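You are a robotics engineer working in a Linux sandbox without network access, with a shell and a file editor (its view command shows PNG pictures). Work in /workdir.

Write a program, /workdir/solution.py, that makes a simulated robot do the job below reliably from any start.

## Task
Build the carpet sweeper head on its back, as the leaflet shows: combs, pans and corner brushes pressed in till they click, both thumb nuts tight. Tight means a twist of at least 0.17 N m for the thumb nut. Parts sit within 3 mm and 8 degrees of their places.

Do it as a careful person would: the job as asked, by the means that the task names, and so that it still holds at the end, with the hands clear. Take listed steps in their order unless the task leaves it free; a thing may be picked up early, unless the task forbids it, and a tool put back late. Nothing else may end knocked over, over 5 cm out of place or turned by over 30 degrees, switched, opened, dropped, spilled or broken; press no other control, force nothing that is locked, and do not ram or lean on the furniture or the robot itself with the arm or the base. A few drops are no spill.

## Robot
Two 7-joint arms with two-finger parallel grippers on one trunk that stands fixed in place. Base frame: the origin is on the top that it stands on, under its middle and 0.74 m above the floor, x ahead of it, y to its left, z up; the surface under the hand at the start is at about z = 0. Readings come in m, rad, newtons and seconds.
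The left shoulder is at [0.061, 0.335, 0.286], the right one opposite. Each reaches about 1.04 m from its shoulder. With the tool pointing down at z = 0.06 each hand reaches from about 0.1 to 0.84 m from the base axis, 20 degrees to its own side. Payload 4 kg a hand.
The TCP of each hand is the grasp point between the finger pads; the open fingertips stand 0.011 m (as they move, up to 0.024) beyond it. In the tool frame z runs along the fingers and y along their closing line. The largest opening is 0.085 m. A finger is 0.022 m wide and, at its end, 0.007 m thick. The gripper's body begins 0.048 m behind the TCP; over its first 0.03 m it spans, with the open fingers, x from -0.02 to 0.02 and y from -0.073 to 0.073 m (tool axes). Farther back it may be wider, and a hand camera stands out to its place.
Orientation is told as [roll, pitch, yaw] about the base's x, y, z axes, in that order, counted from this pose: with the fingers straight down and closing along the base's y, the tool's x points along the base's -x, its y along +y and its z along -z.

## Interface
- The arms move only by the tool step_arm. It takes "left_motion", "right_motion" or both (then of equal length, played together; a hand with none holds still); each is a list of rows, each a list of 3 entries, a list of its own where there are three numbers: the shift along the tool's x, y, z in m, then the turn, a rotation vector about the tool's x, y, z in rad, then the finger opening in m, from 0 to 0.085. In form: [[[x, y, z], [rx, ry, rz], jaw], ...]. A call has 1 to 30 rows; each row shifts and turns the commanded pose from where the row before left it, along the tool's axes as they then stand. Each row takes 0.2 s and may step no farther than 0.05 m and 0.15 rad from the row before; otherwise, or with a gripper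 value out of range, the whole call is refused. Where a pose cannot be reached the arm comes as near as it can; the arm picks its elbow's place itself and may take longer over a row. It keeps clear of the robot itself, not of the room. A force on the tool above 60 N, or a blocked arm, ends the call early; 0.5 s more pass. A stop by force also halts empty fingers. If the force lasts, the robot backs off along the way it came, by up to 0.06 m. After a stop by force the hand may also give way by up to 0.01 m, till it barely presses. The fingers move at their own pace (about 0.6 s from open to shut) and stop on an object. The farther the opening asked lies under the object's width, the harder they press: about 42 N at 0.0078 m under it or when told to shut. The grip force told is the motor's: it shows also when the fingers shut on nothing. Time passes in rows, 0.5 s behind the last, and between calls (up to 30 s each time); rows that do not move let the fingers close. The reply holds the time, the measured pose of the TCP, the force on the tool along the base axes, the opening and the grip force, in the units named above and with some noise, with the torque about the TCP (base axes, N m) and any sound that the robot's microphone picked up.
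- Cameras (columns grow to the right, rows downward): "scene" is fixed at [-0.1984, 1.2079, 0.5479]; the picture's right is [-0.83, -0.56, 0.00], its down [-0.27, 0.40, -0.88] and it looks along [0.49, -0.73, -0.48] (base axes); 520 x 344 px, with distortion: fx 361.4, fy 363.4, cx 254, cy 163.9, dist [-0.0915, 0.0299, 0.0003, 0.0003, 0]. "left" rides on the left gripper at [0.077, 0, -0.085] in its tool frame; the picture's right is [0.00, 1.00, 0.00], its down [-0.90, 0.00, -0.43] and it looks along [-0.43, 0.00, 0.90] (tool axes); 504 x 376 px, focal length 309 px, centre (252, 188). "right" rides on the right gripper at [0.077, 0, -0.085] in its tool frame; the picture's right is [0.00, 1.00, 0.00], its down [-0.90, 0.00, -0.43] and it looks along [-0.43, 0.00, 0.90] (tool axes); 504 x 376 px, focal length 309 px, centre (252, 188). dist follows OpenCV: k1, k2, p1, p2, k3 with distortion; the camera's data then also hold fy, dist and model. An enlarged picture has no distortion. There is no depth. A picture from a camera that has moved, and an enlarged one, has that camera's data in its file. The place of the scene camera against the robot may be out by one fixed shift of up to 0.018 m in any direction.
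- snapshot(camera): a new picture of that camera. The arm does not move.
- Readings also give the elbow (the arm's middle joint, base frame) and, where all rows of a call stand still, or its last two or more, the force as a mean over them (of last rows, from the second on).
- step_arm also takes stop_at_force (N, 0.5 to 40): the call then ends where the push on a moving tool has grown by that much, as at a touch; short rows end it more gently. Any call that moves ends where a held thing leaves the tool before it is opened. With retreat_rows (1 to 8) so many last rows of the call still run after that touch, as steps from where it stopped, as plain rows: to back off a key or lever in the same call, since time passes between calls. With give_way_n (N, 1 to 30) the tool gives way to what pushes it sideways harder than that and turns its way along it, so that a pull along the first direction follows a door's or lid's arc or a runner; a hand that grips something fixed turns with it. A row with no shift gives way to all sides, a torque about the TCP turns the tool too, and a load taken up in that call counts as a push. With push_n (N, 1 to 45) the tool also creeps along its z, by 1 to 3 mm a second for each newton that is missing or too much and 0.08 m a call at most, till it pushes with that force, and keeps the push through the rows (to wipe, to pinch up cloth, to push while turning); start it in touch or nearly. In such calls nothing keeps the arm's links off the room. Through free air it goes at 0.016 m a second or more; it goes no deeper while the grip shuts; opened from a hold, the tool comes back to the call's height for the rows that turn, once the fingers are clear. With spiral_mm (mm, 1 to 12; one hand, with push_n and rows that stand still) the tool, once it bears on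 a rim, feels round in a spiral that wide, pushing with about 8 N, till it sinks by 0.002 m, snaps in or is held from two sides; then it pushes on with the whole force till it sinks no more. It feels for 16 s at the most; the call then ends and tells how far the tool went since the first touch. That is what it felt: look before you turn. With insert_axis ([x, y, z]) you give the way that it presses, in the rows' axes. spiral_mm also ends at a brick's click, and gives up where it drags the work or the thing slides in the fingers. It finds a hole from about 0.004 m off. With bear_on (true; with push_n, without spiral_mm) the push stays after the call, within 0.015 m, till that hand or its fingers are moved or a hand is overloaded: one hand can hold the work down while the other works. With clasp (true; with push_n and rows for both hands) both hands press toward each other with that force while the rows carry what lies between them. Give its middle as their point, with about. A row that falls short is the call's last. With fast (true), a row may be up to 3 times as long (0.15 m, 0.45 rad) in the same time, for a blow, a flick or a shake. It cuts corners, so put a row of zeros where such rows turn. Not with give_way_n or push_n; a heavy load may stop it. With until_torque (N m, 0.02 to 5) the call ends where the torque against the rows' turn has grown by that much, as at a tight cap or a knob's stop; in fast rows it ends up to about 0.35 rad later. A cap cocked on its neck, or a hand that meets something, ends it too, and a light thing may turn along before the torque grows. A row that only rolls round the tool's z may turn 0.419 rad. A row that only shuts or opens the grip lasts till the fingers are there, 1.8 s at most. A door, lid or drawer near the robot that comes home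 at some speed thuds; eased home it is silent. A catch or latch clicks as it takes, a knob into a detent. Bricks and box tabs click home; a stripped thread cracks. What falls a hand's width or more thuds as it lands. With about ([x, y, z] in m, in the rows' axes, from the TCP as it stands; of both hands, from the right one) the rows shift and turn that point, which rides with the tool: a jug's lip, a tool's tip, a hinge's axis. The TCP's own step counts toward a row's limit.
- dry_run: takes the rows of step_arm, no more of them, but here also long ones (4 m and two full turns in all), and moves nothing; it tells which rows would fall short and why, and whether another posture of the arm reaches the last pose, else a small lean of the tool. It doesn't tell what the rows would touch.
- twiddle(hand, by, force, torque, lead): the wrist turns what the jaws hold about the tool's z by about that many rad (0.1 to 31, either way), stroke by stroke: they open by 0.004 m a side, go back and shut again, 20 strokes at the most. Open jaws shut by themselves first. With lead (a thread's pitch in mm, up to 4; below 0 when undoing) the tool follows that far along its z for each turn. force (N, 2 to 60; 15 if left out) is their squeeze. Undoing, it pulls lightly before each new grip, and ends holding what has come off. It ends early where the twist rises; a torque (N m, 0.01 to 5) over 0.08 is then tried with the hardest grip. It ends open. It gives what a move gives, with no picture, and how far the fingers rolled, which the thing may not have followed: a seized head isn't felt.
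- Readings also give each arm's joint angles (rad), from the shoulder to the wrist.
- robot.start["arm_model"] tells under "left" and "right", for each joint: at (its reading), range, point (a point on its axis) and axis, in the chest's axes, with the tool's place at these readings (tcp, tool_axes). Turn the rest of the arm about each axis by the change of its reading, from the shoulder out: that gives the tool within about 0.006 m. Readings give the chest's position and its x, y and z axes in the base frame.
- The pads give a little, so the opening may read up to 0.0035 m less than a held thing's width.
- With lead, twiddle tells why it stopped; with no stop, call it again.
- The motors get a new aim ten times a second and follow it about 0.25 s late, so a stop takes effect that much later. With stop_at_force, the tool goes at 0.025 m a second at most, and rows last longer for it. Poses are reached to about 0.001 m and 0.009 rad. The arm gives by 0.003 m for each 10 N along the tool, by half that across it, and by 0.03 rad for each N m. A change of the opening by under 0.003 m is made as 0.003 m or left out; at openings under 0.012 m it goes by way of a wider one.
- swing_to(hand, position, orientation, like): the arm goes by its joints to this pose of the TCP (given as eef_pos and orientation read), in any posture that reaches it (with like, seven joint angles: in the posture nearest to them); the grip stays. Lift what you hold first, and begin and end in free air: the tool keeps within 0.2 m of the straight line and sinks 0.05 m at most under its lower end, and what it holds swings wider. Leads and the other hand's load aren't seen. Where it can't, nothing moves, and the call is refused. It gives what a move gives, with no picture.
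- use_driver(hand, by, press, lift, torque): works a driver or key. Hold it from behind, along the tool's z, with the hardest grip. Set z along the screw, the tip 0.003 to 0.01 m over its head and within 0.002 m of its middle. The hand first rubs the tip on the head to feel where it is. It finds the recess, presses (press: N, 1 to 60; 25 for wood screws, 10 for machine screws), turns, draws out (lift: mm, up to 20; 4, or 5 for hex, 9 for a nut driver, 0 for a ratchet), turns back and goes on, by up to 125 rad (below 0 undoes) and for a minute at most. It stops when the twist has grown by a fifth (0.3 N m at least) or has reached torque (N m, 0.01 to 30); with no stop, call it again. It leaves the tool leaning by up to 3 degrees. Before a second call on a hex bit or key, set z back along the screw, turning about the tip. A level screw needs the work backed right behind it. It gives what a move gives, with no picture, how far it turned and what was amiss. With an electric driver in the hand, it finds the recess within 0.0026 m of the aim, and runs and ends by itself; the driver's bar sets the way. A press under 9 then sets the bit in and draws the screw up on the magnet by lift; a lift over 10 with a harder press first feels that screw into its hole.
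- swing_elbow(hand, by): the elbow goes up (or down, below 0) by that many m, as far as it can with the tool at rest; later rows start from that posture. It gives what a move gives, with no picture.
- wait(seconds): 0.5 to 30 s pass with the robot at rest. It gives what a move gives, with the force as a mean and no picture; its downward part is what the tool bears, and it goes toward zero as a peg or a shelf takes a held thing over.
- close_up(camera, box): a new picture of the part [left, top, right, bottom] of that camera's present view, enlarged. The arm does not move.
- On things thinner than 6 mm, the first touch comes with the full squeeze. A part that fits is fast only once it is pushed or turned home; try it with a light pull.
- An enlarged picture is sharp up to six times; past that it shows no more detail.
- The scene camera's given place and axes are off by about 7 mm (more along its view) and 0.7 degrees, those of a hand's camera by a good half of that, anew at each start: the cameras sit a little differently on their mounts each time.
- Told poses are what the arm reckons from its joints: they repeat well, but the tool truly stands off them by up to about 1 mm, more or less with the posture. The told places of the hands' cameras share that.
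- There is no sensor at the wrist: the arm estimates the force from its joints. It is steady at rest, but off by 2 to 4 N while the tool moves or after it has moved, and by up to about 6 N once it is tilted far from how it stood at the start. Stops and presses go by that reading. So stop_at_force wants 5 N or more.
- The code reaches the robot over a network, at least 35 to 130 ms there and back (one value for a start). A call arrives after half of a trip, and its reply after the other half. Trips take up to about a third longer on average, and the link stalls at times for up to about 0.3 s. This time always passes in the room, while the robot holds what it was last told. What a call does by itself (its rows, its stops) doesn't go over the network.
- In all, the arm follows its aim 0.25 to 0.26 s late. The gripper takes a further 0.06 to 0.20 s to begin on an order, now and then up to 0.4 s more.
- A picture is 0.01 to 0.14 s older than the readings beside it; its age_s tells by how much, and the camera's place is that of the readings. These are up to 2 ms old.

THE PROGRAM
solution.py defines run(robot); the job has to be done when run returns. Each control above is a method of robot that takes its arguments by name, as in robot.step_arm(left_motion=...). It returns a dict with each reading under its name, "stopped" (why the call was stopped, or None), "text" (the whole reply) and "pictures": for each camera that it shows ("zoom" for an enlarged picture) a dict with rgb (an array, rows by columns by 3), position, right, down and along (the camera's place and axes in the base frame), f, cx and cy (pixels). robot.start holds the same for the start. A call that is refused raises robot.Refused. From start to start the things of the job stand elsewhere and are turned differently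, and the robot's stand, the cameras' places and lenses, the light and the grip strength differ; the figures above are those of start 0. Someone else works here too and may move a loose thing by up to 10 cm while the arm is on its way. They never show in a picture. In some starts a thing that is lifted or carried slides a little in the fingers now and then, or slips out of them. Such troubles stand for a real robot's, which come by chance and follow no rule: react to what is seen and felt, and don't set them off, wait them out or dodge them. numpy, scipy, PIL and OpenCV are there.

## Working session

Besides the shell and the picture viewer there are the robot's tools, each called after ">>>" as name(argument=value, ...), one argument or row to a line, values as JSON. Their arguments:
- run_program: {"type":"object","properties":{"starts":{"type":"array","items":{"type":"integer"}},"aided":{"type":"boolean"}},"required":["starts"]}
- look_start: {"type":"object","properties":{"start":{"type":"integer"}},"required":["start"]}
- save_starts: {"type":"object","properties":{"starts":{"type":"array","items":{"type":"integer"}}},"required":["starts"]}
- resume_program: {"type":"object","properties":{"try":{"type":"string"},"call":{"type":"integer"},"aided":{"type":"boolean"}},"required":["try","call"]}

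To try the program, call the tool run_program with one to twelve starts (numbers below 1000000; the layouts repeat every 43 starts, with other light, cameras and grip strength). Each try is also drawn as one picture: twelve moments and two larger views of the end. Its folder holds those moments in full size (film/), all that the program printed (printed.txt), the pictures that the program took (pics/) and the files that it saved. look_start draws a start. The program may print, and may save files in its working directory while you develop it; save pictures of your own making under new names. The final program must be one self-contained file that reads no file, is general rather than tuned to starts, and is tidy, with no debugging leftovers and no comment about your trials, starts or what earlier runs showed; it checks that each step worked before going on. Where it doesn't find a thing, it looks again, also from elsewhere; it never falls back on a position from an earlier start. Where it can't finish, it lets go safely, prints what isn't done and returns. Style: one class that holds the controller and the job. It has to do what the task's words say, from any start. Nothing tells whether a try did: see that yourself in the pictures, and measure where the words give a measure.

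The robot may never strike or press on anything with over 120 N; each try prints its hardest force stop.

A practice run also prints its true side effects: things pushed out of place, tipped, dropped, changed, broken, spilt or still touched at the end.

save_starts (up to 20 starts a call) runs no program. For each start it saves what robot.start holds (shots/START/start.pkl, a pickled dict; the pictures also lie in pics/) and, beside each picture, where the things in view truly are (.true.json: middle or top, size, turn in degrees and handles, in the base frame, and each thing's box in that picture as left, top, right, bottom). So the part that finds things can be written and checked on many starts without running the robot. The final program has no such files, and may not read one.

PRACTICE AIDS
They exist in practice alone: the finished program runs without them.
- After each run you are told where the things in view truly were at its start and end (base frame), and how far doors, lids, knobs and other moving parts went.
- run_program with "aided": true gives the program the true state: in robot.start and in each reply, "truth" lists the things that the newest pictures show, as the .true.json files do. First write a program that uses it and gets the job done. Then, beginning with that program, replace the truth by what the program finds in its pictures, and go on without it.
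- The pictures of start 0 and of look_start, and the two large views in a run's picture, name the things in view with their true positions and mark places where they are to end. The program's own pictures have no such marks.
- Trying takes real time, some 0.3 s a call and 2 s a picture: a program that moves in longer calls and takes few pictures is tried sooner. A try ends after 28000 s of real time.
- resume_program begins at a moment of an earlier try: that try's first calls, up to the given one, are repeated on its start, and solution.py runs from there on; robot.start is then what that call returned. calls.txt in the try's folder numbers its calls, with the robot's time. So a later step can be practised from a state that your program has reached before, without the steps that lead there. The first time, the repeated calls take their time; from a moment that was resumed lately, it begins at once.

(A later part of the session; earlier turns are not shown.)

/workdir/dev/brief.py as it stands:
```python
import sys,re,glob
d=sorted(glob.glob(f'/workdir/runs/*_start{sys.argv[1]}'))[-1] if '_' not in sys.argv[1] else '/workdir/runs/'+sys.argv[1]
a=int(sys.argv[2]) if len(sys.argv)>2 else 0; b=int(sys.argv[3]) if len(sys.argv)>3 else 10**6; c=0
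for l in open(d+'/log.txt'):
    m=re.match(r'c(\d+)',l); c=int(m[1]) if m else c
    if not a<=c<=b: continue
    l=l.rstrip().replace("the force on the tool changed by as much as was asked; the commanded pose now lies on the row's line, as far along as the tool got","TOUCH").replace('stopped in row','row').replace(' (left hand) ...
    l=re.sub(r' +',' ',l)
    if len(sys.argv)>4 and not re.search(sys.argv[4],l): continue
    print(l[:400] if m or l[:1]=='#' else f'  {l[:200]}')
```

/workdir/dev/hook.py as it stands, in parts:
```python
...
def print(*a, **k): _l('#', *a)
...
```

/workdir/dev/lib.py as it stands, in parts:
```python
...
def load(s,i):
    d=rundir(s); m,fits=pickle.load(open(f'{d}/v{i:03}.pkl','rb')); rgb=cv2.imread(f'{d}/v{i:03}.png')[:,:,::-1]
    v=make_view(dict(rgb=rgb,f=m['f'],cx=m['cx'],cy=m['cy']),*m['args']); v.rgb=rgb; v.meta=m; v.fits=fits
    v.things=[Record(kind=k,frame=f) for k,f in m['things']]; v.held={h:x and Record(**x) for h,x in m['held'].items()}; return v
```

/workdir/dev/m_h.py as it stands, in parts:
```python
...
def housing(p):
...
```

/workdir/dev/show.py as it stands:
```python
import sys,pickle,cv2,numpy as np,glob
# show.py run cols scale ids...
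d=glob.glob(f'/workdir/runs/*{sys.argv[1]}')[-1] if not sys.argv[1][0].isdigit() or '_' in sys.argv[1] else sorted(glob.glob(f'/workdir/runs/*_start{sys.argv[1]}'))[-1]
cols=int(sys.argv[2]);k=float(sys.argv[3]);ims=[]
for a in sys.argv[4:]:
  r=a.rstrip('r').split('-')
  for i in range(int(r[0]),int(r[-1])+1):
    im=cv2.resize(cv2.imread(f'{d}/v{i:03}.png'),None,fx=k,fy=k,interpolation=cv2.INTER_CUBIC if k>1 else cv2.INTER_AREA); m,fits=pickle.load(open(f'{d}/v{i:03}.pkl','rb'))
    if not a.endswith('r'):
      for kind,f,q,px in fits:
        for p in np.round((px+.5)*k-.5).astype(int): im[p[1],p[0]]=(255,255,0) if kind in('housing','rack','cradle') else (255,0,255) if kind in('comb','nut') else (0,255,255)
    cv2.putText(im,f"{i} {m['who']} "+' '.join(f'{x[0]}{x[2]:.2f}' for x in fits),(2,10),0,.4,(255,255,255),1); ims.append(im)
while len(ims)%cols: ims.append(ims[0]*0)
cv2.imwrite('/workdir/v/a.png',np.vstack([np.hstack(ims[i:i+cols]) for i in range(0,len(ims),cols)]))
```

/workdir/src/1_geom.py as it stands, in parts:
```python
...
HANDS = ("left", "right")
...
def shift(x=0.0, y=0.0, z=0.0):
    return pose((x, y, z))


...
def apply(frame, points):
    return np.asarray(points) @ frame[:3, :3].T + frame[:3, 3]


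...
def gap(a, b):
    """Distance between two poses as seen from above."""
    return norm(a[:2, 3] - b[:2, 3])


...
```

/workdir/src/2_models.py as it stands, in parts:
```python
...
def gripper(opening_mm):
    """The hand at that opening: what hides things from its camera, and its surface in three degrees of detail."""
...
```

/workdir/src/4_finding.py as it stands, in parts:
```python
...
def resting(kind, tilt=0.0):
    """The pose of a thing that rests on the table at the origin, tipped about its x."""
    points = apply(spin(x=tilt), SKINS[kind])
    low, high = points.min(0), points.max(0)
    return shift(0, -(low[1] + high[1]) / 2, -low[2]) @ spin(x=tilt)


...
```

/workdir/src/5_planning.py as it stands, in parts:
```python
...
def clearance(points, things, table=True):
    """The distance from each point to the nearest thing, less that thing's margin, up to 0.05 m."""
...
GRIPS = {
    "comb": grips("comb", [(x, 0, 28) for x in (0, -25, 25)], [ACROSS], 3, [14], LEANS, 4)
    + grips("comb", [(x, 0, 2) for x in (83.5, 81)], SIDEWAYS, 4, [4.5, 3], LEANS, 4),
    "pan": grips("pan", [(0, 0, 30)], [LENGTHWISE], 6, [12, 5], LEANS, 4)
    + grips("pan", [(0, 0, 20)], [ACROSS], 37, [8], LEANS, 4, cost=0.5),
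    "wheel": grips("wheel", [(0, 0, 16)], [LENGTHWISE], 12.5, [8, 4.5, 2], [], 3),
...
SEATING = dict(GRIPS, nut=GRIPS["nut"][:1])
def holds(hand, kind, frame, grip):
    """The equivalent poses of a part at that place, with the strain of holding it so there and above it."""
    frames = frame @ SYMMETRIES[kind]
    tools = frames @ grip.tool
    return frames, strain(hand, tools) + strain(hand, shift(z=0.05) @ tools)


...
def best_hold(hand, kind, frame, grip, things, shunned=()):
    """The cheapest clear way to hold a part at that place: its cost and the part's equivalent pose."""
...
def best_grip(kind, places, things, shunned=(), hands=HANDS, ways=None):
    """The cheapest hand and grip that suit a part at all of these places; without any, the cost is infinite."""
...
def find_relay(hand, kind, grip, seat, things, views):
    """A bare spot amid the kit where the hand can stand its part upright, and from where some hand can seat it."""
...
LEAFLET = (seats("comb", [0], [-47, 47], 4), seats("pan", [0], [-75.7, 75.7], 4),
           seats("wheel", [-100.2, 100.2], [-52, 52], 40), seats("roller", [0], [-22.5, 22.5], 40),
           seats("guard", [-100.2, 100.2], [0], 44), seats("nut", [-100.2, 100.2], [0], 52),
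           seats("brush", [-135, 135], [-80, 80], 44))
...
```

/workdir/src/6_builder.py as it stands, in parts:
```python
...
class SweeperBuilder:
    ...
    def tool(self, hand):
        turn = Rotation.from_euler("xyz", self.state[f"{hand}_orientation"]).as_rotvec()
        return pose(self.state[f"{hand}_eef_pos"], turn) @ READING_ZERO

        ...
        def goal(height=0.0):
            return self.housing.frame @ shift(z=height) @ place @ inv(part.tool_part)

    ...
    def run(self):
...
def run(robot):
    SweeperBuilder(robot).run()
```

```bash
cd /workdir && python3 dev/brief.py 015_start1 78 86 | cut -c1-170; echo ...; python3 dev/brief.py 015_start1 186 212 | cut -c1-170; python3 dev/show.py 015_start1 3 1 16 32 33 34 35 36
```

```text
c78 view 15 take
   fit comb mask q0.64 [0.3 0.6 0.1] [ 0. 0.1 -0.1]
   fit comb q0.86 [ 0. -0.4 0.1] [-0. -0. -0.4]
   fit comb mask q0.69 [0.3 0.6 0.1] [ 0. 0. -0.1]
   fit comb q0.91 [-0. -0.4 0.1] [-0. -0. -0.4]
c79 t135 l take/grip/feel n9 [419.7 -46.5 28.7] F [-1.3, -0.9, 2.0] o12.3 g0
c80 t136 l take/grip/settle n2 [420. -46.5 28.4] F [-1.6, -1.3, 1.6] o12.3 g0
c81 t137 l take/grip/settle n2 [419.4 -45.8 28.7] F [-1.1, -1.4, 1.6] o12.3 g0
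c82 t138 l take/grip/settle n2 [419.5 -45.8 28.8] F [-1.2, -1.4, 1.6] o12.3 g0
c83 t138 l take/grip/settle n2 [419.5 -45.8 28.8] F [-1.6, -0.7, 2.0] o12.3 g0
c84 t140 l take/grip/set_jaw n2 [419.5 -45.7 28.8] F [-1.6, -0.23, 2.76] o5.1 g44
c85 view 16 take/grip
   fit comb q0.00 [ 0. -0. -0.] [ 0. -0. -0.]
# Trouble: the comb is not seen between the fingers.
c86 t141 l withdraw/set_jaw n2 [419.6 -45.8 28.7] F [-1.96, -0.34, 3.75] o12.9 g0
...
c186 t268 l take/grip/set_jaw n2 [345. 426.9 44.4] F [-2.15, -1.66, 1.68] o6.0 g45
c187 view 31 take/grip
   fit pan q0.85 [-0.3 -0. -0.2] [0.1 0.3 0. ]
c188 t270 l n4 [345.1 426.6 73.9] F [-1.5, 0.7, -0.8] o6.0 g46
c190 t273 l insert/travel n12 [194.8 155.8 125.2] F [-0.5, 0.5, 0.9] o6.0 g45
c191 view 32 insert/take_aim
   fit pan q0.89 [ 0.1 0.1 -0.2] [-0.1 0.7 0. ]
   fit housing mask q0.92 [-0.4 1.6 -0.5] [-0.2 -0.1 -0.2]
   fit housing q0.87 [-0. 0.1 0.1] [ 0. -0. 0.]
   fit housing mask q0.88 [-0.4 1.6 -0.5] [-0.2 -0.1 -0.2]
   fit housing q0.86 [-0. 0.1 0.1] [ 0. -0. 0.]
c193 t275 l insert n4 [195.2 157.6 94.1] F [-1.5, -0.1, 1.1] o6.0 g45
c194 view 33 insert/take_aim
   fit pan q0.88 [ 0.1 0.1 -0.2] [-0.1 0.5 0. ]
   fit housing mask q0.00 [0. 0. 0.] [-0. -0. -0.]
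   fit housing q0.87 [ 0.3 -0. 0.1] [0. 0. 0.]
   fit housing mask q0.00 [0. 0. 0.] [-0. -0. -0.]
   fit housing q0.87 [ 0.3 -0. 0.1] [0. 0. 0.]
# Trouble: the housing is not in its place.
c195 t276 l withdraw n3 [195.9 158.5 126.6] F [-0.7, 1.6, 0.0] o6.0 g45
c197 t282 l find_again/park/travel n26 [186.3 707.2 419.3] F [-1.4, -3.4, -0.2] o6.0 g45
c199 t289 r find_again/travel n30 [342.8 67.4 363.9] F [0.5, 0.3, 1.4] o84.9 g0
c200 t291 r find_again/travel n5 [252.9 128.2 320.5] F [0.5, 0.7, 0.5] o84.9 g0
c201 view 34 find_again
c203 t299 r park/travel n30 [ 384.4 -600.5 418.1] F [0.4, 1.3, 1.4] o84.9 g0
c204 t302 r park/travel n6 [ 187.2 -707.5 418.9] F [0.4, 2.6, 0.9] o84.9 g0
c206 t307 l insert/travel n26 [192.4 159. 126.3] F [-0.4, 1.3, 0.6] o6.0 g45
c207 view 35 insert/take_aim
   fit pan q0.86 [ 0.1 0.2 -0.2] [-0. 1.3 -0.1]
   fit housing mask q0.90 [ 0.6 -1.2 -0.3] [-0.2 -0.1 -0. ]
   fit housing q0.85 [-0. -0. 0.] [ 0. -0. -0.]
   fit housing mask q0.88 [ 0.6 -1.3 -0.3] [-0.2 -0.1 -0. ]
   fit housing q0.84 [0. 0. 0.] [ 0. -0. -0.]
c209 t309 l insert n4 [195.6 158.5 93. ] F [-1.4, 1.8, 0.2] o6.0 g45
c210 view 36 insert/take_aim
   fit pan q0.89 [0. 0. 0.1] [-0. -0.8 0.1]
   fit housing mask q0.00 [-0. 0. 0.] [ 0. -0. 0.]
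   fit housing q0.88 [0.1 0.1 0. ] [0. 0. 0.]
   fit housing mask q0.00 [-0. 0. 0.] [ 0. -0. 0.]
   fit housing q0.88 [0.1 0.1 0. ] [0. 0. 0.]
# Trouble: the housing is not in its place.
c211 t311 l withdraw n3 [194.9 158.9 126.9] F [-1.7, 1.5, -0.3] o6.0 g45
```

View /workdir/v/a.png

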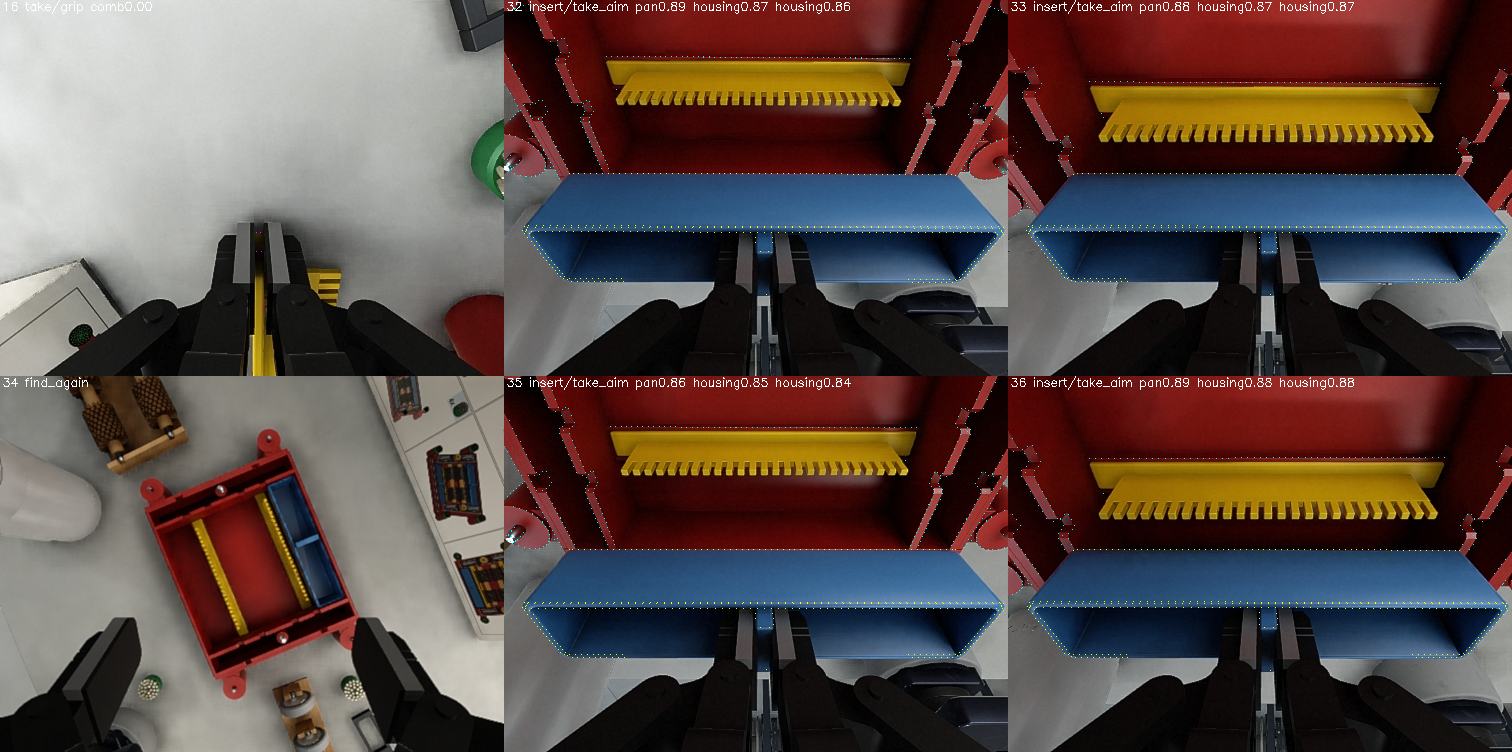

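```bash
cd /workdir && python3 dev/brief.py 015_start2 494 511 | cut -c1-150; echo; python3 dev/brief.py 015_start35 445 452 | cut -c1-170; python3 dev/brief.py 015_start35 268 270 | cut -c1-150;  python3 dev/brief.py 015_start5 580 582 | cut -c1-150; python3 dev/brief.py 015_start7 536 538 | cut -c1-150; cat > dev/multi.py <<'EOF'
import sys,subprocess,cv2,numpy as np
# multi.py cols scale run:id ...
ims=[]
for a in sys.argv[3:]:
    r,i=a.split(':'); subprocess.run(['python3','/workdir/dev/show.py',r,'1',sys.argv[2],i]); ims.append(cv2.imread('/workdir/v/a.png'))
c=int(sys.argv[1])
while len(ims)%c: ims.append(ims[0]*0)
cv2.imwrite('/workdir/v/a.png',np.vstack([np.hstack(ims[i:i+c]) for i in range(0,len(ims),c)]))
EOF
python3 dev/multi.py 3 1 2:87 35:51 35:79 35:80 5:103 7:98 7:82 7:122 38:83
```

```text
c494 view 85 take
   fit nut mask q0.46 [-1.1 0.6 -0.8] [-0. -0. -0.]
   fit nut q0.99 [-0.2 -1. -0.2] [-0. 0. -0.]
   fit nut mask q0.47 [-1. 0.6 -0.8] [-0. -0. 0.]
   fit nut q0.99 [-0.2 -1.1 -0.2] [-0. 0. -0.]
c496 t858 l take/stand_off n5 [597.4 -19.6 65. ] F [0.07, -1.18, -1.68] o29.6 g0
c497 view 86 take
   fit nut mask q0.79 [ 0.5 2.8 -2.2] [-0.1 0. 0. ]
   fit nut q0.97 [-0. -0.5 0.1] [ 0. -0. 0.]
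   fit nut mask q0.77 [ 0.5 2.9 -2.2] [-0.1 0. -0. ]
   fit nut q0.97 [-0. -0.5 0.1] [ 0. -0. 0.]
c498 t860 l take/grip/settle n2 [597.2 -18.6 63.1] F [0.4, -1.5, -1.6] o29.6 g0
c499 t860 l take/grip/settle n2 [596.8 -17.2 62.8] F [0.8, -1.3, -1.5] o29.6 g0
c500 t863 l take/grip/feel n9 [600.7 -6.2 25.5] F [0.8, -1.0, -0.2] o29.6 g0
c501 t864 l take/grip/settle n2 [600.2 -6.5 25.6] F [1.9, -1.6, 2.2] o29.6 g0
c502 t865 l take/grip/set_jaw n2 [600.3 -6.9 26. ] F [0.96, -1.62, 2.32] o24.8 g41
c503 view 87 take/grip
   fit nut q0.93 [-0.6 0. -0.5] [ 0. -0.3 -0. ]
c504 t867 l n4 [599.4 -6.1 54.4] F [1.3, -1.0, -2.1] o24.8 g41
# Trouble: the nut can't be passed to the other hand.
c505 t872 l withdraw n5 [599.8 -6.2 110.5] F [1.3, -0.1, -1.4] o24.8 g41
# Trouble: the nut can't be passed to the other hand.
c506 t875 l withdraw n1 [599.8 -6.4 110.3] F [1.2, -0.3, -0.9] o24.8 g41
# Trouble: the nut can't be passed to the other hand.
c507 t879 l withdraw n1 [599.8 -6.4 111.2] F [1.2, 0.3, -0.6] o24.8 g41
# Trouble: the nut can't be passed to the other hand.
c508 t883 l withdraw n1 [599.7 -6.4 111.1] F [1.24, 0.26, -0.58] o24.8 g42
c509 t886 l unfold n6 [575.6 -5.8 323.3] F [-0.2, 0.5, -2.3] o24.8 g41 left hand out of reach, approached as far as the arm can: row 5 (row 5: joint 3
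c510 t887 r unfold n1 [ 154.7 -706.2 421. ] F [-0.8, -0.4, 0.5] o85.2 g0
c511 t891 r unfold n0 [ 185.6 -707. 420.7] F [-2.7, 0.1, 0.7] o85.2 g0
# Trouble: swing_to was refused: it found no way there; nothing moved.

c445 t642 l n4 [216.6 523. 80. ] F [0.6, -2.7, -1.1] o16.6 g42
c447 t643 l insert/travel n30 [231.8 510.9 125.2] F [1.2, -0.9, 0.8] o0.0 g32 row 4: the held thing left the tool
# Trouble: the roller slipped out of the left hand.
c448 t645 l withdraw/set_jaw n2 [231.9 511. 125.2] F [1.3, -0.95, 0.81] o12.9 g0
c449 t646 l withdraw/back_off n5 [230. 523.6 168.8] F [1.1, -1.4, -0.7] o12.9 g0
c451 t650 l find_again/travel n12 [292.3 569.2 320.5] F [1.0, -1.0, 0.5] o85.1 g0
c452 view 79 find_again
c268 t416 r take/grip/feel n9 [241.1 -35.2 63.6] F [-1.8, 0.2, -0.3] o18.9 g0
c269 t417 r take/grip/set_jaw n2 [241. -34.9 63.8] F [-1.4, 0.07, -0.12] o11.8 g42
c270 view 51 take/grip
   fit wheel q0.42 [ 0.5 -0.1 0.1] [-0. 0. 0.]
# Trouble: the wheel is not seen between the fingers.
c580 t1259 l take/grip/feel n9 [ 411.9 -230.4 26.3] F [-0.5, 0.2, 1.8] o33.9 g0
c581 t1261 l take/grip/set_jaw n2 [ 411.8 -230.4 26.3] F [-0.57, 0.29, 1.9] o28.1 g50
c582 view 103 take/grip
   fit brush q0.31 [ 0.2 -0. 0. ] [ 0. -0. -0.]
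# Trouble: the brush is not seen between the fingers.
c537 t981 l take/travel n27 [ 64.7 -124.8 137.7] F [0.5, 1.2, -0.3] o85.1 g0
c538 view 98 take
   fit nut mask q0.00 [-0. -0. -0.] [-0. -0. -0.]
   fit nut q0.00 [-0. -0. -0.] [-0. -0. -0.]
   fit nut mask q0.00 [-0. -0. -0.] [-0. -0. -0.]
   fit nut q0.00 [-0. -0. -0.] [-0. -0. -0.]
# Trouble: the nut is not in its place.
```

View /workdir/v/a.png

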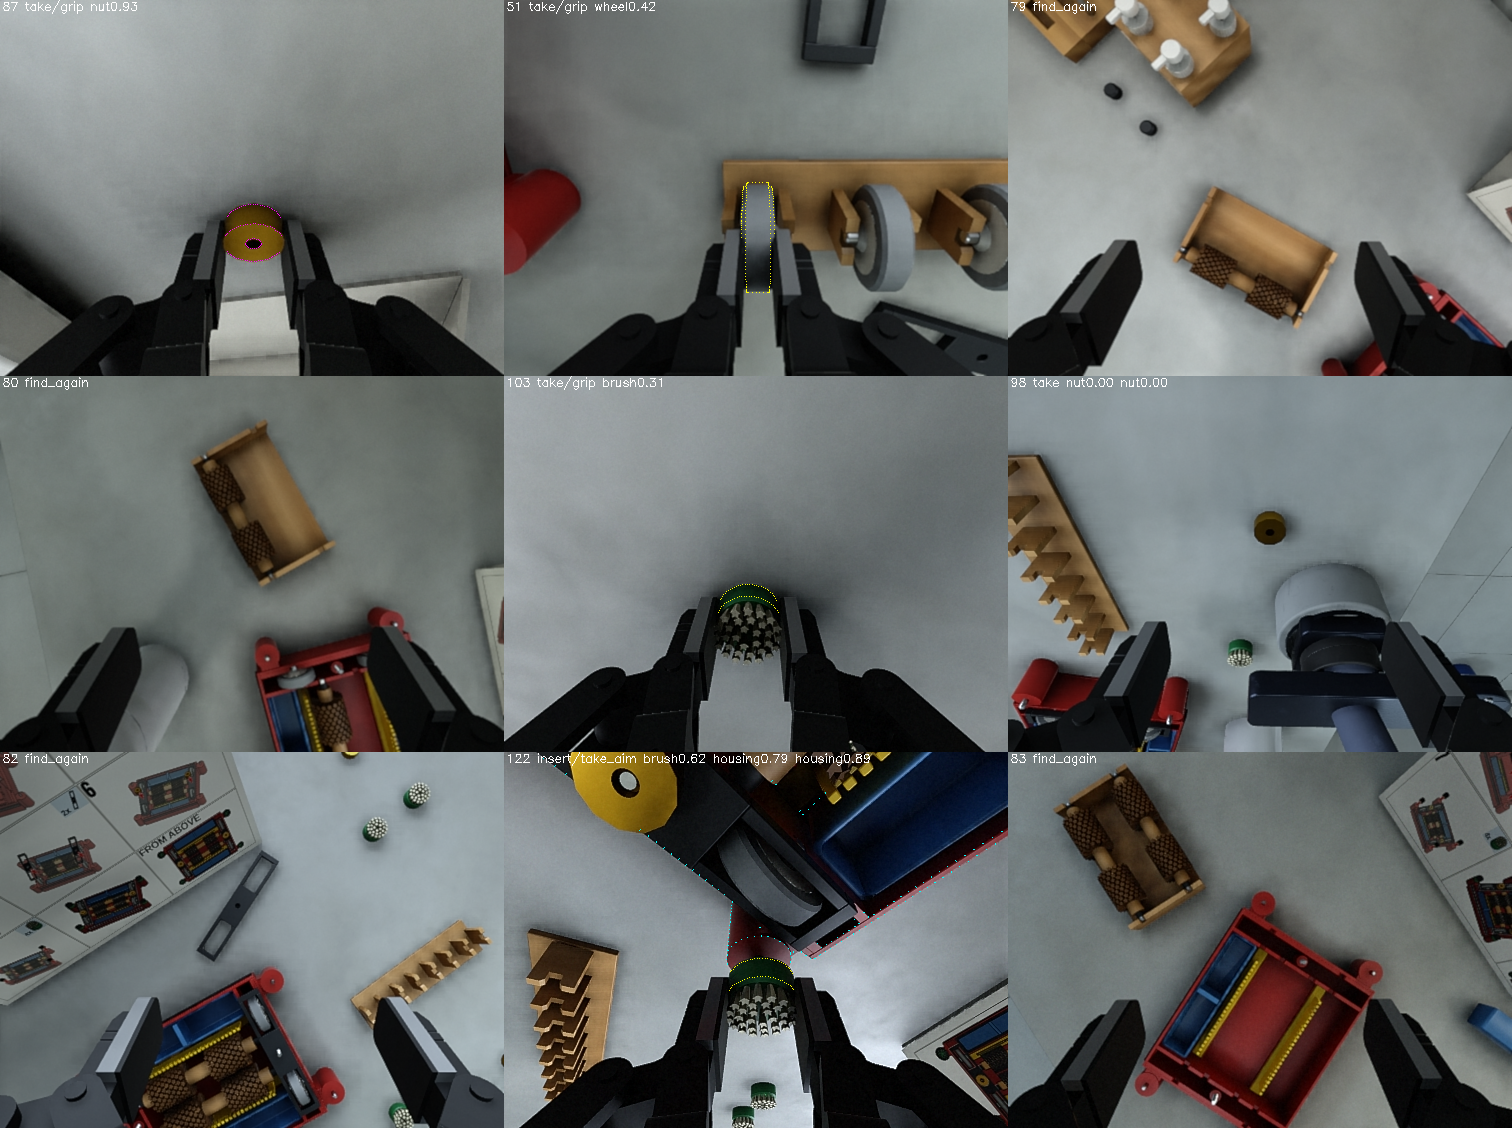

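```bash
cd /workdir && cat >> dev/lib.py <<'EOF'
def state(s,i):
    """things, held, housing, overview, views of a run at view i"""
    v=load(s,i); st=v.meta['state']; S=[x for step in LEAFLET for x in step]; T=[Record(**t) for t in st['T']]; g=lambda L,i: None if i is None else L[i]
    for t in T: t.base,t.seat,t.goal=g(T,t.base),g(S,t.seat),g(S,t.goal)
    ov=[load(s,k) for k in range(1,9)]
    for k,o in enumerate(ov): o.camera=o.tool@st['mount']['left' if k<4 else 'right']
    return Record(view=v,things=T[:st['n']],held={h:g(T,i) for h,i in st['held'].items()},housing=T[st['housing']],home=st['home'],overview=ov,mount=st['mount'])
EOF
cat > /tmp/t.py <<'EOF'
exec(open('/workdir/dev/lib.py').read())
S=state('015_start2',87); nut=min([t for t in S.things if t.kind=='nut'],key=lambda t:gap(t.frame,S.view.tool)); T=[t for t in S.things if t is not nut]
grip=Record(tool=inv(nut.frame)@S.view.tool,width=.024,slack=.003); seat=S.housing.frame@nut.goal.place
print('seat',seat[:3,3],[best_grip('nut',[seat],T,(),[h],SEATING['nut']).cost for h in HANDS], 'grip z',grip.tool[2,3],grip.tool[2,2])
F=shift(.4,0)@resting('nut'); print(best_hold('left','nut',F,grip,T)[0], clearance(apply(F@grip.tool,gripper(24).fingers),T).min())
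print(find_relay('left','nut',grip,seat,T,S.overview))
S=state('015_start7',123); b=[t for t in S.things if t.kind=='brush' and not t.seat][0]; T=[t for t in S.things if t is not b]; print(b.frame[:3,3])
for h in HANDS:
  for g in GRIPS['brush']:
    fr,c=holds(h,'brush',b.frame,g); out=[]
    for f,cc in zip(fr,c):
        if cc<np.inf:
            hd=gripper(34); out.append((min(clearance(apply(f@g.tool,p),T).min() for p in(hd.links,hd.body)),cc,min(T,key=lambda t:clearance(apply(f@g.tool,np.r_[hd.links,hd.body]),[t]).min()).kind))
    print(h,round(float(np.arctan2(g.tool[0,2],-g.tool[2,2])),2),len(out),max(out,default=None))
EOF
OMP_NUM_THREADS=1 python3 /tmp/t.py; python3 dev/brief.py 015_start7 505 532 | grep -E "^c" | cut -c1-130; python3 dev/multi.py 3 1 7:123r 7:124r 7:3r 7:4r 7:7r 7:8r
```

```text
seat [0.28 0.14 0.05] [inf, inf] grip z 0.02935010786866561 -0.9552313307011323
0.2135230984343165 0.0031792158531556043
None
[ 0.44 -0.09  0.  ]
left 0.0 22 (np.float64(0.019654619052636543), np.float64(1.2891892405989023), 'brush')
left -0.15 22 (np.float64(0.020806889994068368), np.float64(0.053357538132384814), 'brush')
left 0.15 22 (np.float64(0.02080688999406838), np.float64(1.7927121247805116), 'brush')
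left -0.3 22 (np.float64(0.021195874901545425), np.float64(0.21322387033429885), 'brush')
left 0.3 22 (np.float64(0.021195874901545418), np.float64(2.2819023224259802), 'brush')
left -0.45 20 (np.float64(0.02115740743571238), np.float64(0.47959941842957193), 'brush')
left 0.45 18 (np.float64(0.02115740743571236), np.float64(2.74660529716128), 'brush')
left -0.6 18 (np.float64(0.02080193540367946), np.float64(1.0538353105529925), 'brush')
left 0.6 18 (np.float64(0.020801935403679455), np.float64(3.3451127982054327), 'brush')
left -0.8 16 (np.float64(0.005431818129823036), np.float64(1.5174652300038254), 'robot')
left 0.8 12 (np.float64(0.019790901776095684), np.float64(3.4416447671618164), 'brush')
right 0.0 22 (np.float64(0.019654619052636543), np.float64(3.863897919944015), 'brush')
right -0.15 23 (np.float64(0.020806889994068368), np.float64(0.053357538132384814), 'brush')
right 0.15 21 (np.float64(0.02080688999406838), np.float64(6.675617474196812), 'brush')
right -0.3 19 (np.float64(0.021195874901545425), np.float64(0.21322387033429885), 'brush')
right 0.3 16 (np.float64(0.021195874901545418), np.float64(9.983089782936378), 'brush')
right -0.45 21 (np.float64(0.02115740743571238), np.float64(0.47959941842957193), 'brush')
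right 0.45 17 (np.float64(0.020926626932761642), np.float64(5.2870553289413085), 'brush')
right -0.6 24 (np.float64(0.02080193540367946), np.float64(0.8525172072643297), 'brush')
right 0.6 14 (np.float64(0.020531435556597855), np.float64(6.518924921360537), 'brush')
right -0.8 21 (np.float64(0.005431818129823036), np.float64(1.5174652300038254), 'robot')
right 0.8 12 (np.float64(0.019729117278288646), np.float64(7.602357912763235), 'brush')
c505 view 92 make_room
c507 t760 r take/park/travel n30 [ 418.5 -604.4 420.1] F [1.6, 0.7, 1.7] o85.1 g0
c508 t763 r take/park/travel n8 [ 186.5 -705.8 421. ] F [1.9, 0.1, 1.1] o85.1 g0
c510 t769 l take/travel n30 [626.7 51.4 305.3] F [-0.5, 2.8, 1.1] o85.1 g0
c511 t772 l take/travel n10 [ 551.5 -128.2 142.7] F [0.6, 1.2, 1.0] o85.1 g0
c512 view 93 take
c514 t774 l take/stand_off n5 [ 549.9 -127.2 64.8] F [1.11, 1.18, 0.87] o29.7 g0
c515 view 94 take
c516 t776 l take/grip/settle n2 [ 549.3 -126.6 64. ] F [1.1, -0.2, 1.1] o29.7 g0
c517 t778 l take/grip/feel n9 [ 548.6 -126.7 23.6] F [-1.0, 0.5, 1.2] o29.7 g0
c518 t779 l take/grip/set_jaw n2 [ 548.7 -126.7 24. ] F [-0.74, 0.73, 1.54] o24.4 g60
c519 view 95 take/grip
c520 t781 l n4 [ 548.2 -126.3 53. ] F [-0.2, 1.2, 0.9] o24.4 g60
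c522 t788 l insert/travel n30 [297.1 376.2 109.8] F [0.7, -0.2, 0.8] o24.4 g60
c523 view 96 insert/take_aim
c525 t790 l insert n3 [296. 376.8 90.5] F [-0.3, 1.1, -0.3] o24.4 g59
c526 view 97 insert/take_aim
c527 t793 l _lw/lower/touch_down n3 [296.1 376.9 90.7] F [-0.27, 1.07, -0.22] o24.4 g60
c528 t794 l lower/touch_down/feel n9 [296. 376.5 84.5] F [1.0, -0.2, 1.0] o24.4 g60 row 6: TOUCH
c529 t796 l lower/touch_down/bear n4 [296. 376.5 84.5] F [0.55, -0.1, 4.22] o24.4 g60
c530 t797 l _lw/lower/start_thread n4 [296.2 376.7 84.3] F [-0.29, 1.94, 3.45] o23.2 g60
c531 t861 l insert/tighten n0 [297.1 378.2 79.6] F [-0.33, 0.99, 0.42] o35.2 g0 fingers rolled: 17.977 | strokes: 6
c532 t933 l insert/tighten n0 [298.2 380.4 78.4] F [-0.78, 0.92, 0.0] o35.2 g0 fingers rolled: 16.581 | strokes: 6
```

View /workdir/v/a.png

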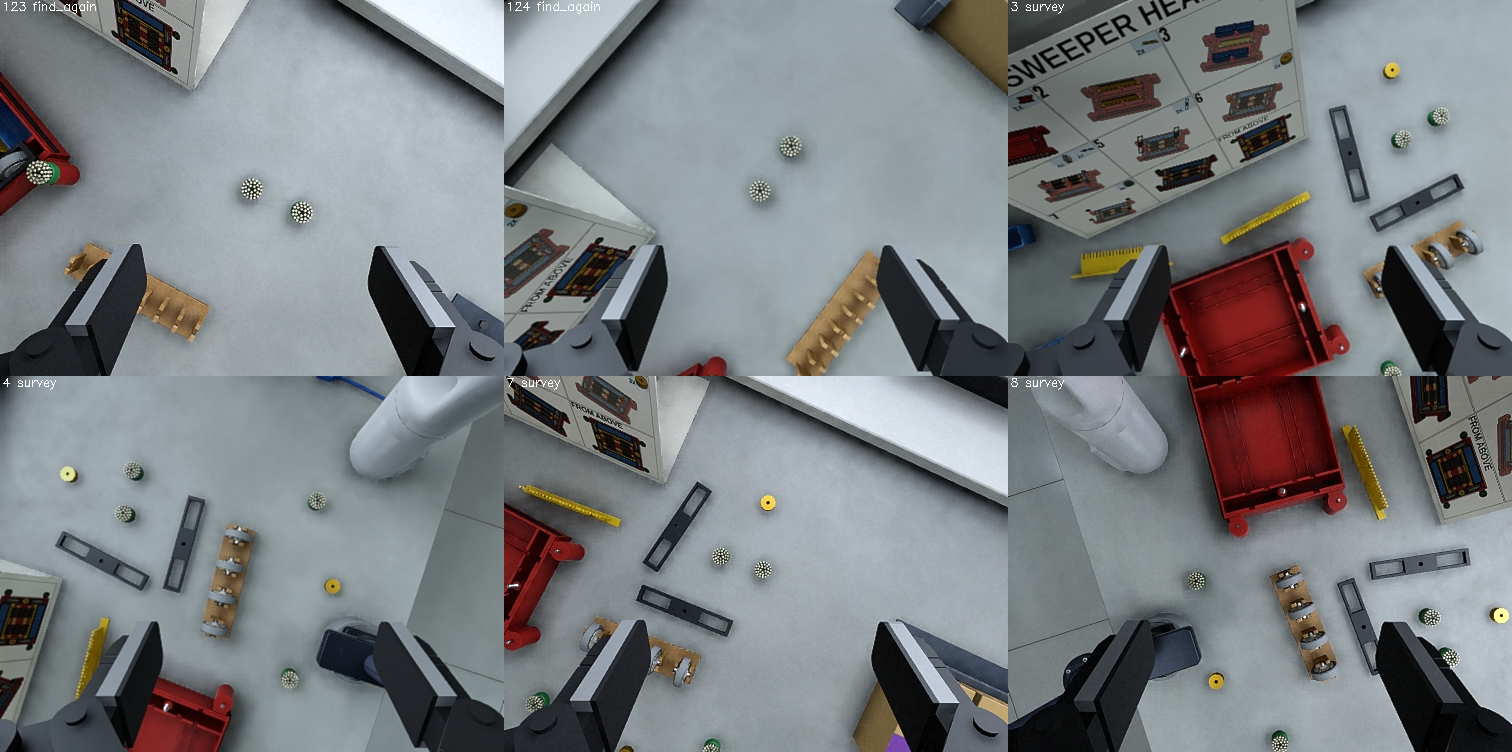

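```bash
cd /workdir && cat > /tmp/t.py <<'EOF'
exec(open('/workdir/dev/lib.py').read())
S=state('015_start7',123)
for b in [t for t in S.things if t.kind=='brush']:
    T=[t for t in S.things if t is not b and not t.lost]
    print(b.frame[:3,3]*1e3,b.lost,bool(b.seat),[best_grip('brush',[b.frame],T,(),[h]).cost for h in HANDS], clearance(apply(b.frame@GRIPS['brush'][0].tool,gripper(28).fingers),T).min())
print(S.housing.frame)
for t in S.things: print(t.kind,np.round((inv(S.housing.frame)@t.frame)[:3,3]*1e3,1) if t.seat else t.frame[:3,3]*1e3)
EOF
OMP_NUM_THREADS=1 python3 /tmp/t.py; python3 dev/brief.py 015_start7 488 506  | cut -c1-130;  python3 dev/brief.py 015_start7 531 534  | cut -c1-330; python3 dev/brief.py 015_start7 690 697  | cut -c1-130
```

```text
[437.89 -94.33   0.15] True False [inf, inf] -0.002027800007151893
[435.53 -94.56   0.28] False False [np.float64(4.966421489262647e-09), np.float64(4.966421489262647e-09)] 0.00279832988573981
[399.95 387.97  45.59] False True [np.float64(0.0007645163165191591), np.float64(0.4854333970483118)] 0.0025144978340314664
[317.32 130.93  44.4 ] False True [np.float64(0.025430094159360633), np.float64(6.542494420297792e-05)] 0.0025144978340314594
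[[-0.31  0.95  0.    0.28]
 [-0.95 -0.31 -0.01  0.28]
 [-0.   -0.    1.    0.  ]
 [ 0.    0.    0.    1.  ]]
robot [0. 0. 0.]
leaflet [594.89 263.17   0.  ]
cradle [180.12 566.46   0.95]
rack [234.2  -38.96   0.54]
brush [437.89 -94.33   0.15]
brush [435.53 -94.56   0.28]
comb [-0. 47.  4.]
comb [ -0. -47.   4.]
pan [-0.  75.7  4. ]
pan [ -0.  -75.7   4. ]
wheel [ 99.4 -51.7  40.4]
wheel [100.8  52.   40.6]
wheel [-100.4   51.7   40.8]
wheel [-99.9 -51.8  40.7]
roller [ -0.2 -22.8  40.6]
roller [-0.1 22.4 40.3]
guard [100.2  -0.4  44.1]
guard [-99.8   0.4  44.1]
housing [282.41 284.15   1.22]
nut [-100.2    0.    52. ]
nut [100.2   0.   52. ]
brush [-135.   80.   44.]
brush [135.  80.  44.]
c489 t722 l take/park/travel n23 [183.2 706.8 421.7] F [0.2, 0.3, 0.9] o85.1 g0
c491 t730 r make_room/take/travel n30 [533.1 10.7 352.9] F [0.0, -0.2, 0.6] o84.9 g0
c492 t732 r make_room/take/travel n9 [359.6 220.3 178.7] F [0.0, -0.2, 1.6] o84.9 g0
c493 view 89 make_room/take
   fit housing mask q0.96 [-0.4 0.3 -0.3] [-0. -0.1 0. ]
   fit housing q0.93 [ 0.9 -0. 0.3] [-0.1 0. -0.3]
   fit housing mask q0.96 [-0.4 0.3 -0.3] [-0. -0.1 0. ]
   fit housing q0.92 [0.9 0. 0.3] [-0.1 0. -0.3]
c495 t735 r make_room/take/stand_off n5 [360.5 220. 101.9] F [-0.09, 0.57, 0.68] o12.9 g0
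c496 view 90 make_room/take
   fit housing mask q0.63 [-1.7 0. -0. ] [0. 0.1 0.4]
   fit housing q0.80 [1.4 0.2 0.1] [-0. -0.1 -0.2]
   fit housing mask q0.63 [-1.7 0.1 -0. ] [0. 0.1 0.4]
   fit housing q0.80 [1.4 0.2 0.1] [-0. -0.1 -0.2]
c497 t738 r take/grip/feel n9 [360.9 220.4 62.8] F [-1.0, -1.0, 2.2] o12.9 g0
c498 t739 r take/grip/set_jaw n2 [360.7 220.4 62.3] F [-0.31, -1.61, 1.01] o3.2 g56
c499 view 91 make_room/take/grip
   fit housing q0.84 [ 0. 0.2 -0. ] [-0.4 0. -0.1]
c500 t743 r make_room n12 [384.1 220.9 62.3] F [-3.87, -0.11, 1.53] o3.2 g56
c501 t744 r make_room/let_go/set_jaw n2 [384.5 221.1 62.7] F [-0.92, 0.18, 0.22] o12.9 g0
c502 t746 r make_room/let_go/back_off n5 [384.4 221. 108.2] F [0.1, 0.1, -1.5] o12.9 g0
c504 t749 r make_room/travel n10 [279.3 245.9 290.3] F [-1.2, 0.3, -0.3] o85.1 g0
c505 view 92 make_room
   fit housing mask q0.63 [-0.6 0.5 1.2] [0.1 0. 0.1]
   fit housing q0.88 [ 0.6 -0.3 -0.1] [ 0. -0. 0.1]
   fit housing mask q0.64 [-0.6 0.5 1.2] [0.1 0. 0.1]
   fit housing q0.87 [ 0.6 -0.3 -0.1] [ 0. -0. 0.1]
c531 t861 l insert/tighten n0 [297.1 378.2 79.6] F [-0.33, 0.99, 0.42] o35.2 g0 fingers rolled: 17.977 | strokes: 6
c532 t933 l insert/tighten n0 [298.2 380.4 78.4] F [-0.78, 0.92, 0.0] o35.2 g0 fingers rolled: 16.581 | strokes: 6
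c533 t970 l insert/tighten n0 [298.9 381.2 78.4] F [-0.79, 1.5, 1.01] o35.2 g0 fingers rolled: 4.154 | strokes: 4 | stopped: the twist at the wrist rose to the torque asked for
c534 t971 l insert/let_go/set_jaw n2 [298.9 381.2 78.4] F [-0.86, 1.29, 1.12] o29.9 g0
c690 t1400 r lower/press/bear n4 [315.6 134.5 73.7] F [-3.38, -5.23, 28.23] o27.6 g60 heard: snap
c691 t1401 r lower/press/bear n4 [315.6 134.5 73.5] F [-4.57, -7.58, 36.54] o27.6 g60
c692 t1403 r lower/press/bear n4 [315.6 134.4 73.5] F [0.25, 2.63, 10.81] o27.6 g60
# lower brush True [0.1 0.1 0.3]
c693 t1404 r insert/let_go/set_jaw n2 [315.6 134.4 73.5] F [0.26, -0.21, 1.92] o34.5 g0
c694 t1406 r insert/let_go/back_off n5 [308. 142.4 110.8] F [0.7, 0.2, 0.6] o34.5 g0
# Trouble: the brush is out of reach.
c695 t1413 r withdraw/back_off n5 [301.3 154.2 154.2] F [2.0, 0.1, -0.1] o34.5 g0
c697 t1418 r find_again/travel n17 [ 410.4 -112.3 321.1] F [0.6, 1.4, -0.4] o85.1 g0
```

```bash
cd /workdir; wc -l src/*.py dev/*.py
```

```text
   186 src/1_geom.py
    92 src/2_models.py
   198 src/3_vision.py
   162 src/4_finding.py
   292 src/5_planning.py
   607 src/6_builder.py
    80 dev/base.py
    10 dev/brief.py
     6 dev/build.py
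    16 dev/crop.py
    10 dev/ed.py
    63 dev/hook.py
    17 dev/layouts.py
    29 dev/lib.py
    14 dev/m_f.py
    15 dev/m_g.py
    21 dev/m_h.py
    37 dev/m_p.py
    18 dev/m_pan.py
    29 dev/m_q.py
    91 dev/meas.py
    13 dev/mont.py
     8 dev/multi.py
     9 dev/restore.py
     9 dev/resume.py
    14 dev/show.py
     8 dev/t_b.py
    27 dev/t_brush.py
    29 dev/t_find.py
    12 dev/t_mask.py
    15 dev/t_pan.py
    28 dev/t_plan.py
     9 dev/t_plan2.py
    18 dev/t_q.py
    14 dev/t_x.py
    31 dev/x_nut.py
    18 dev/x_servo.py
     7 dev/x_tq.py
  2262 total
```

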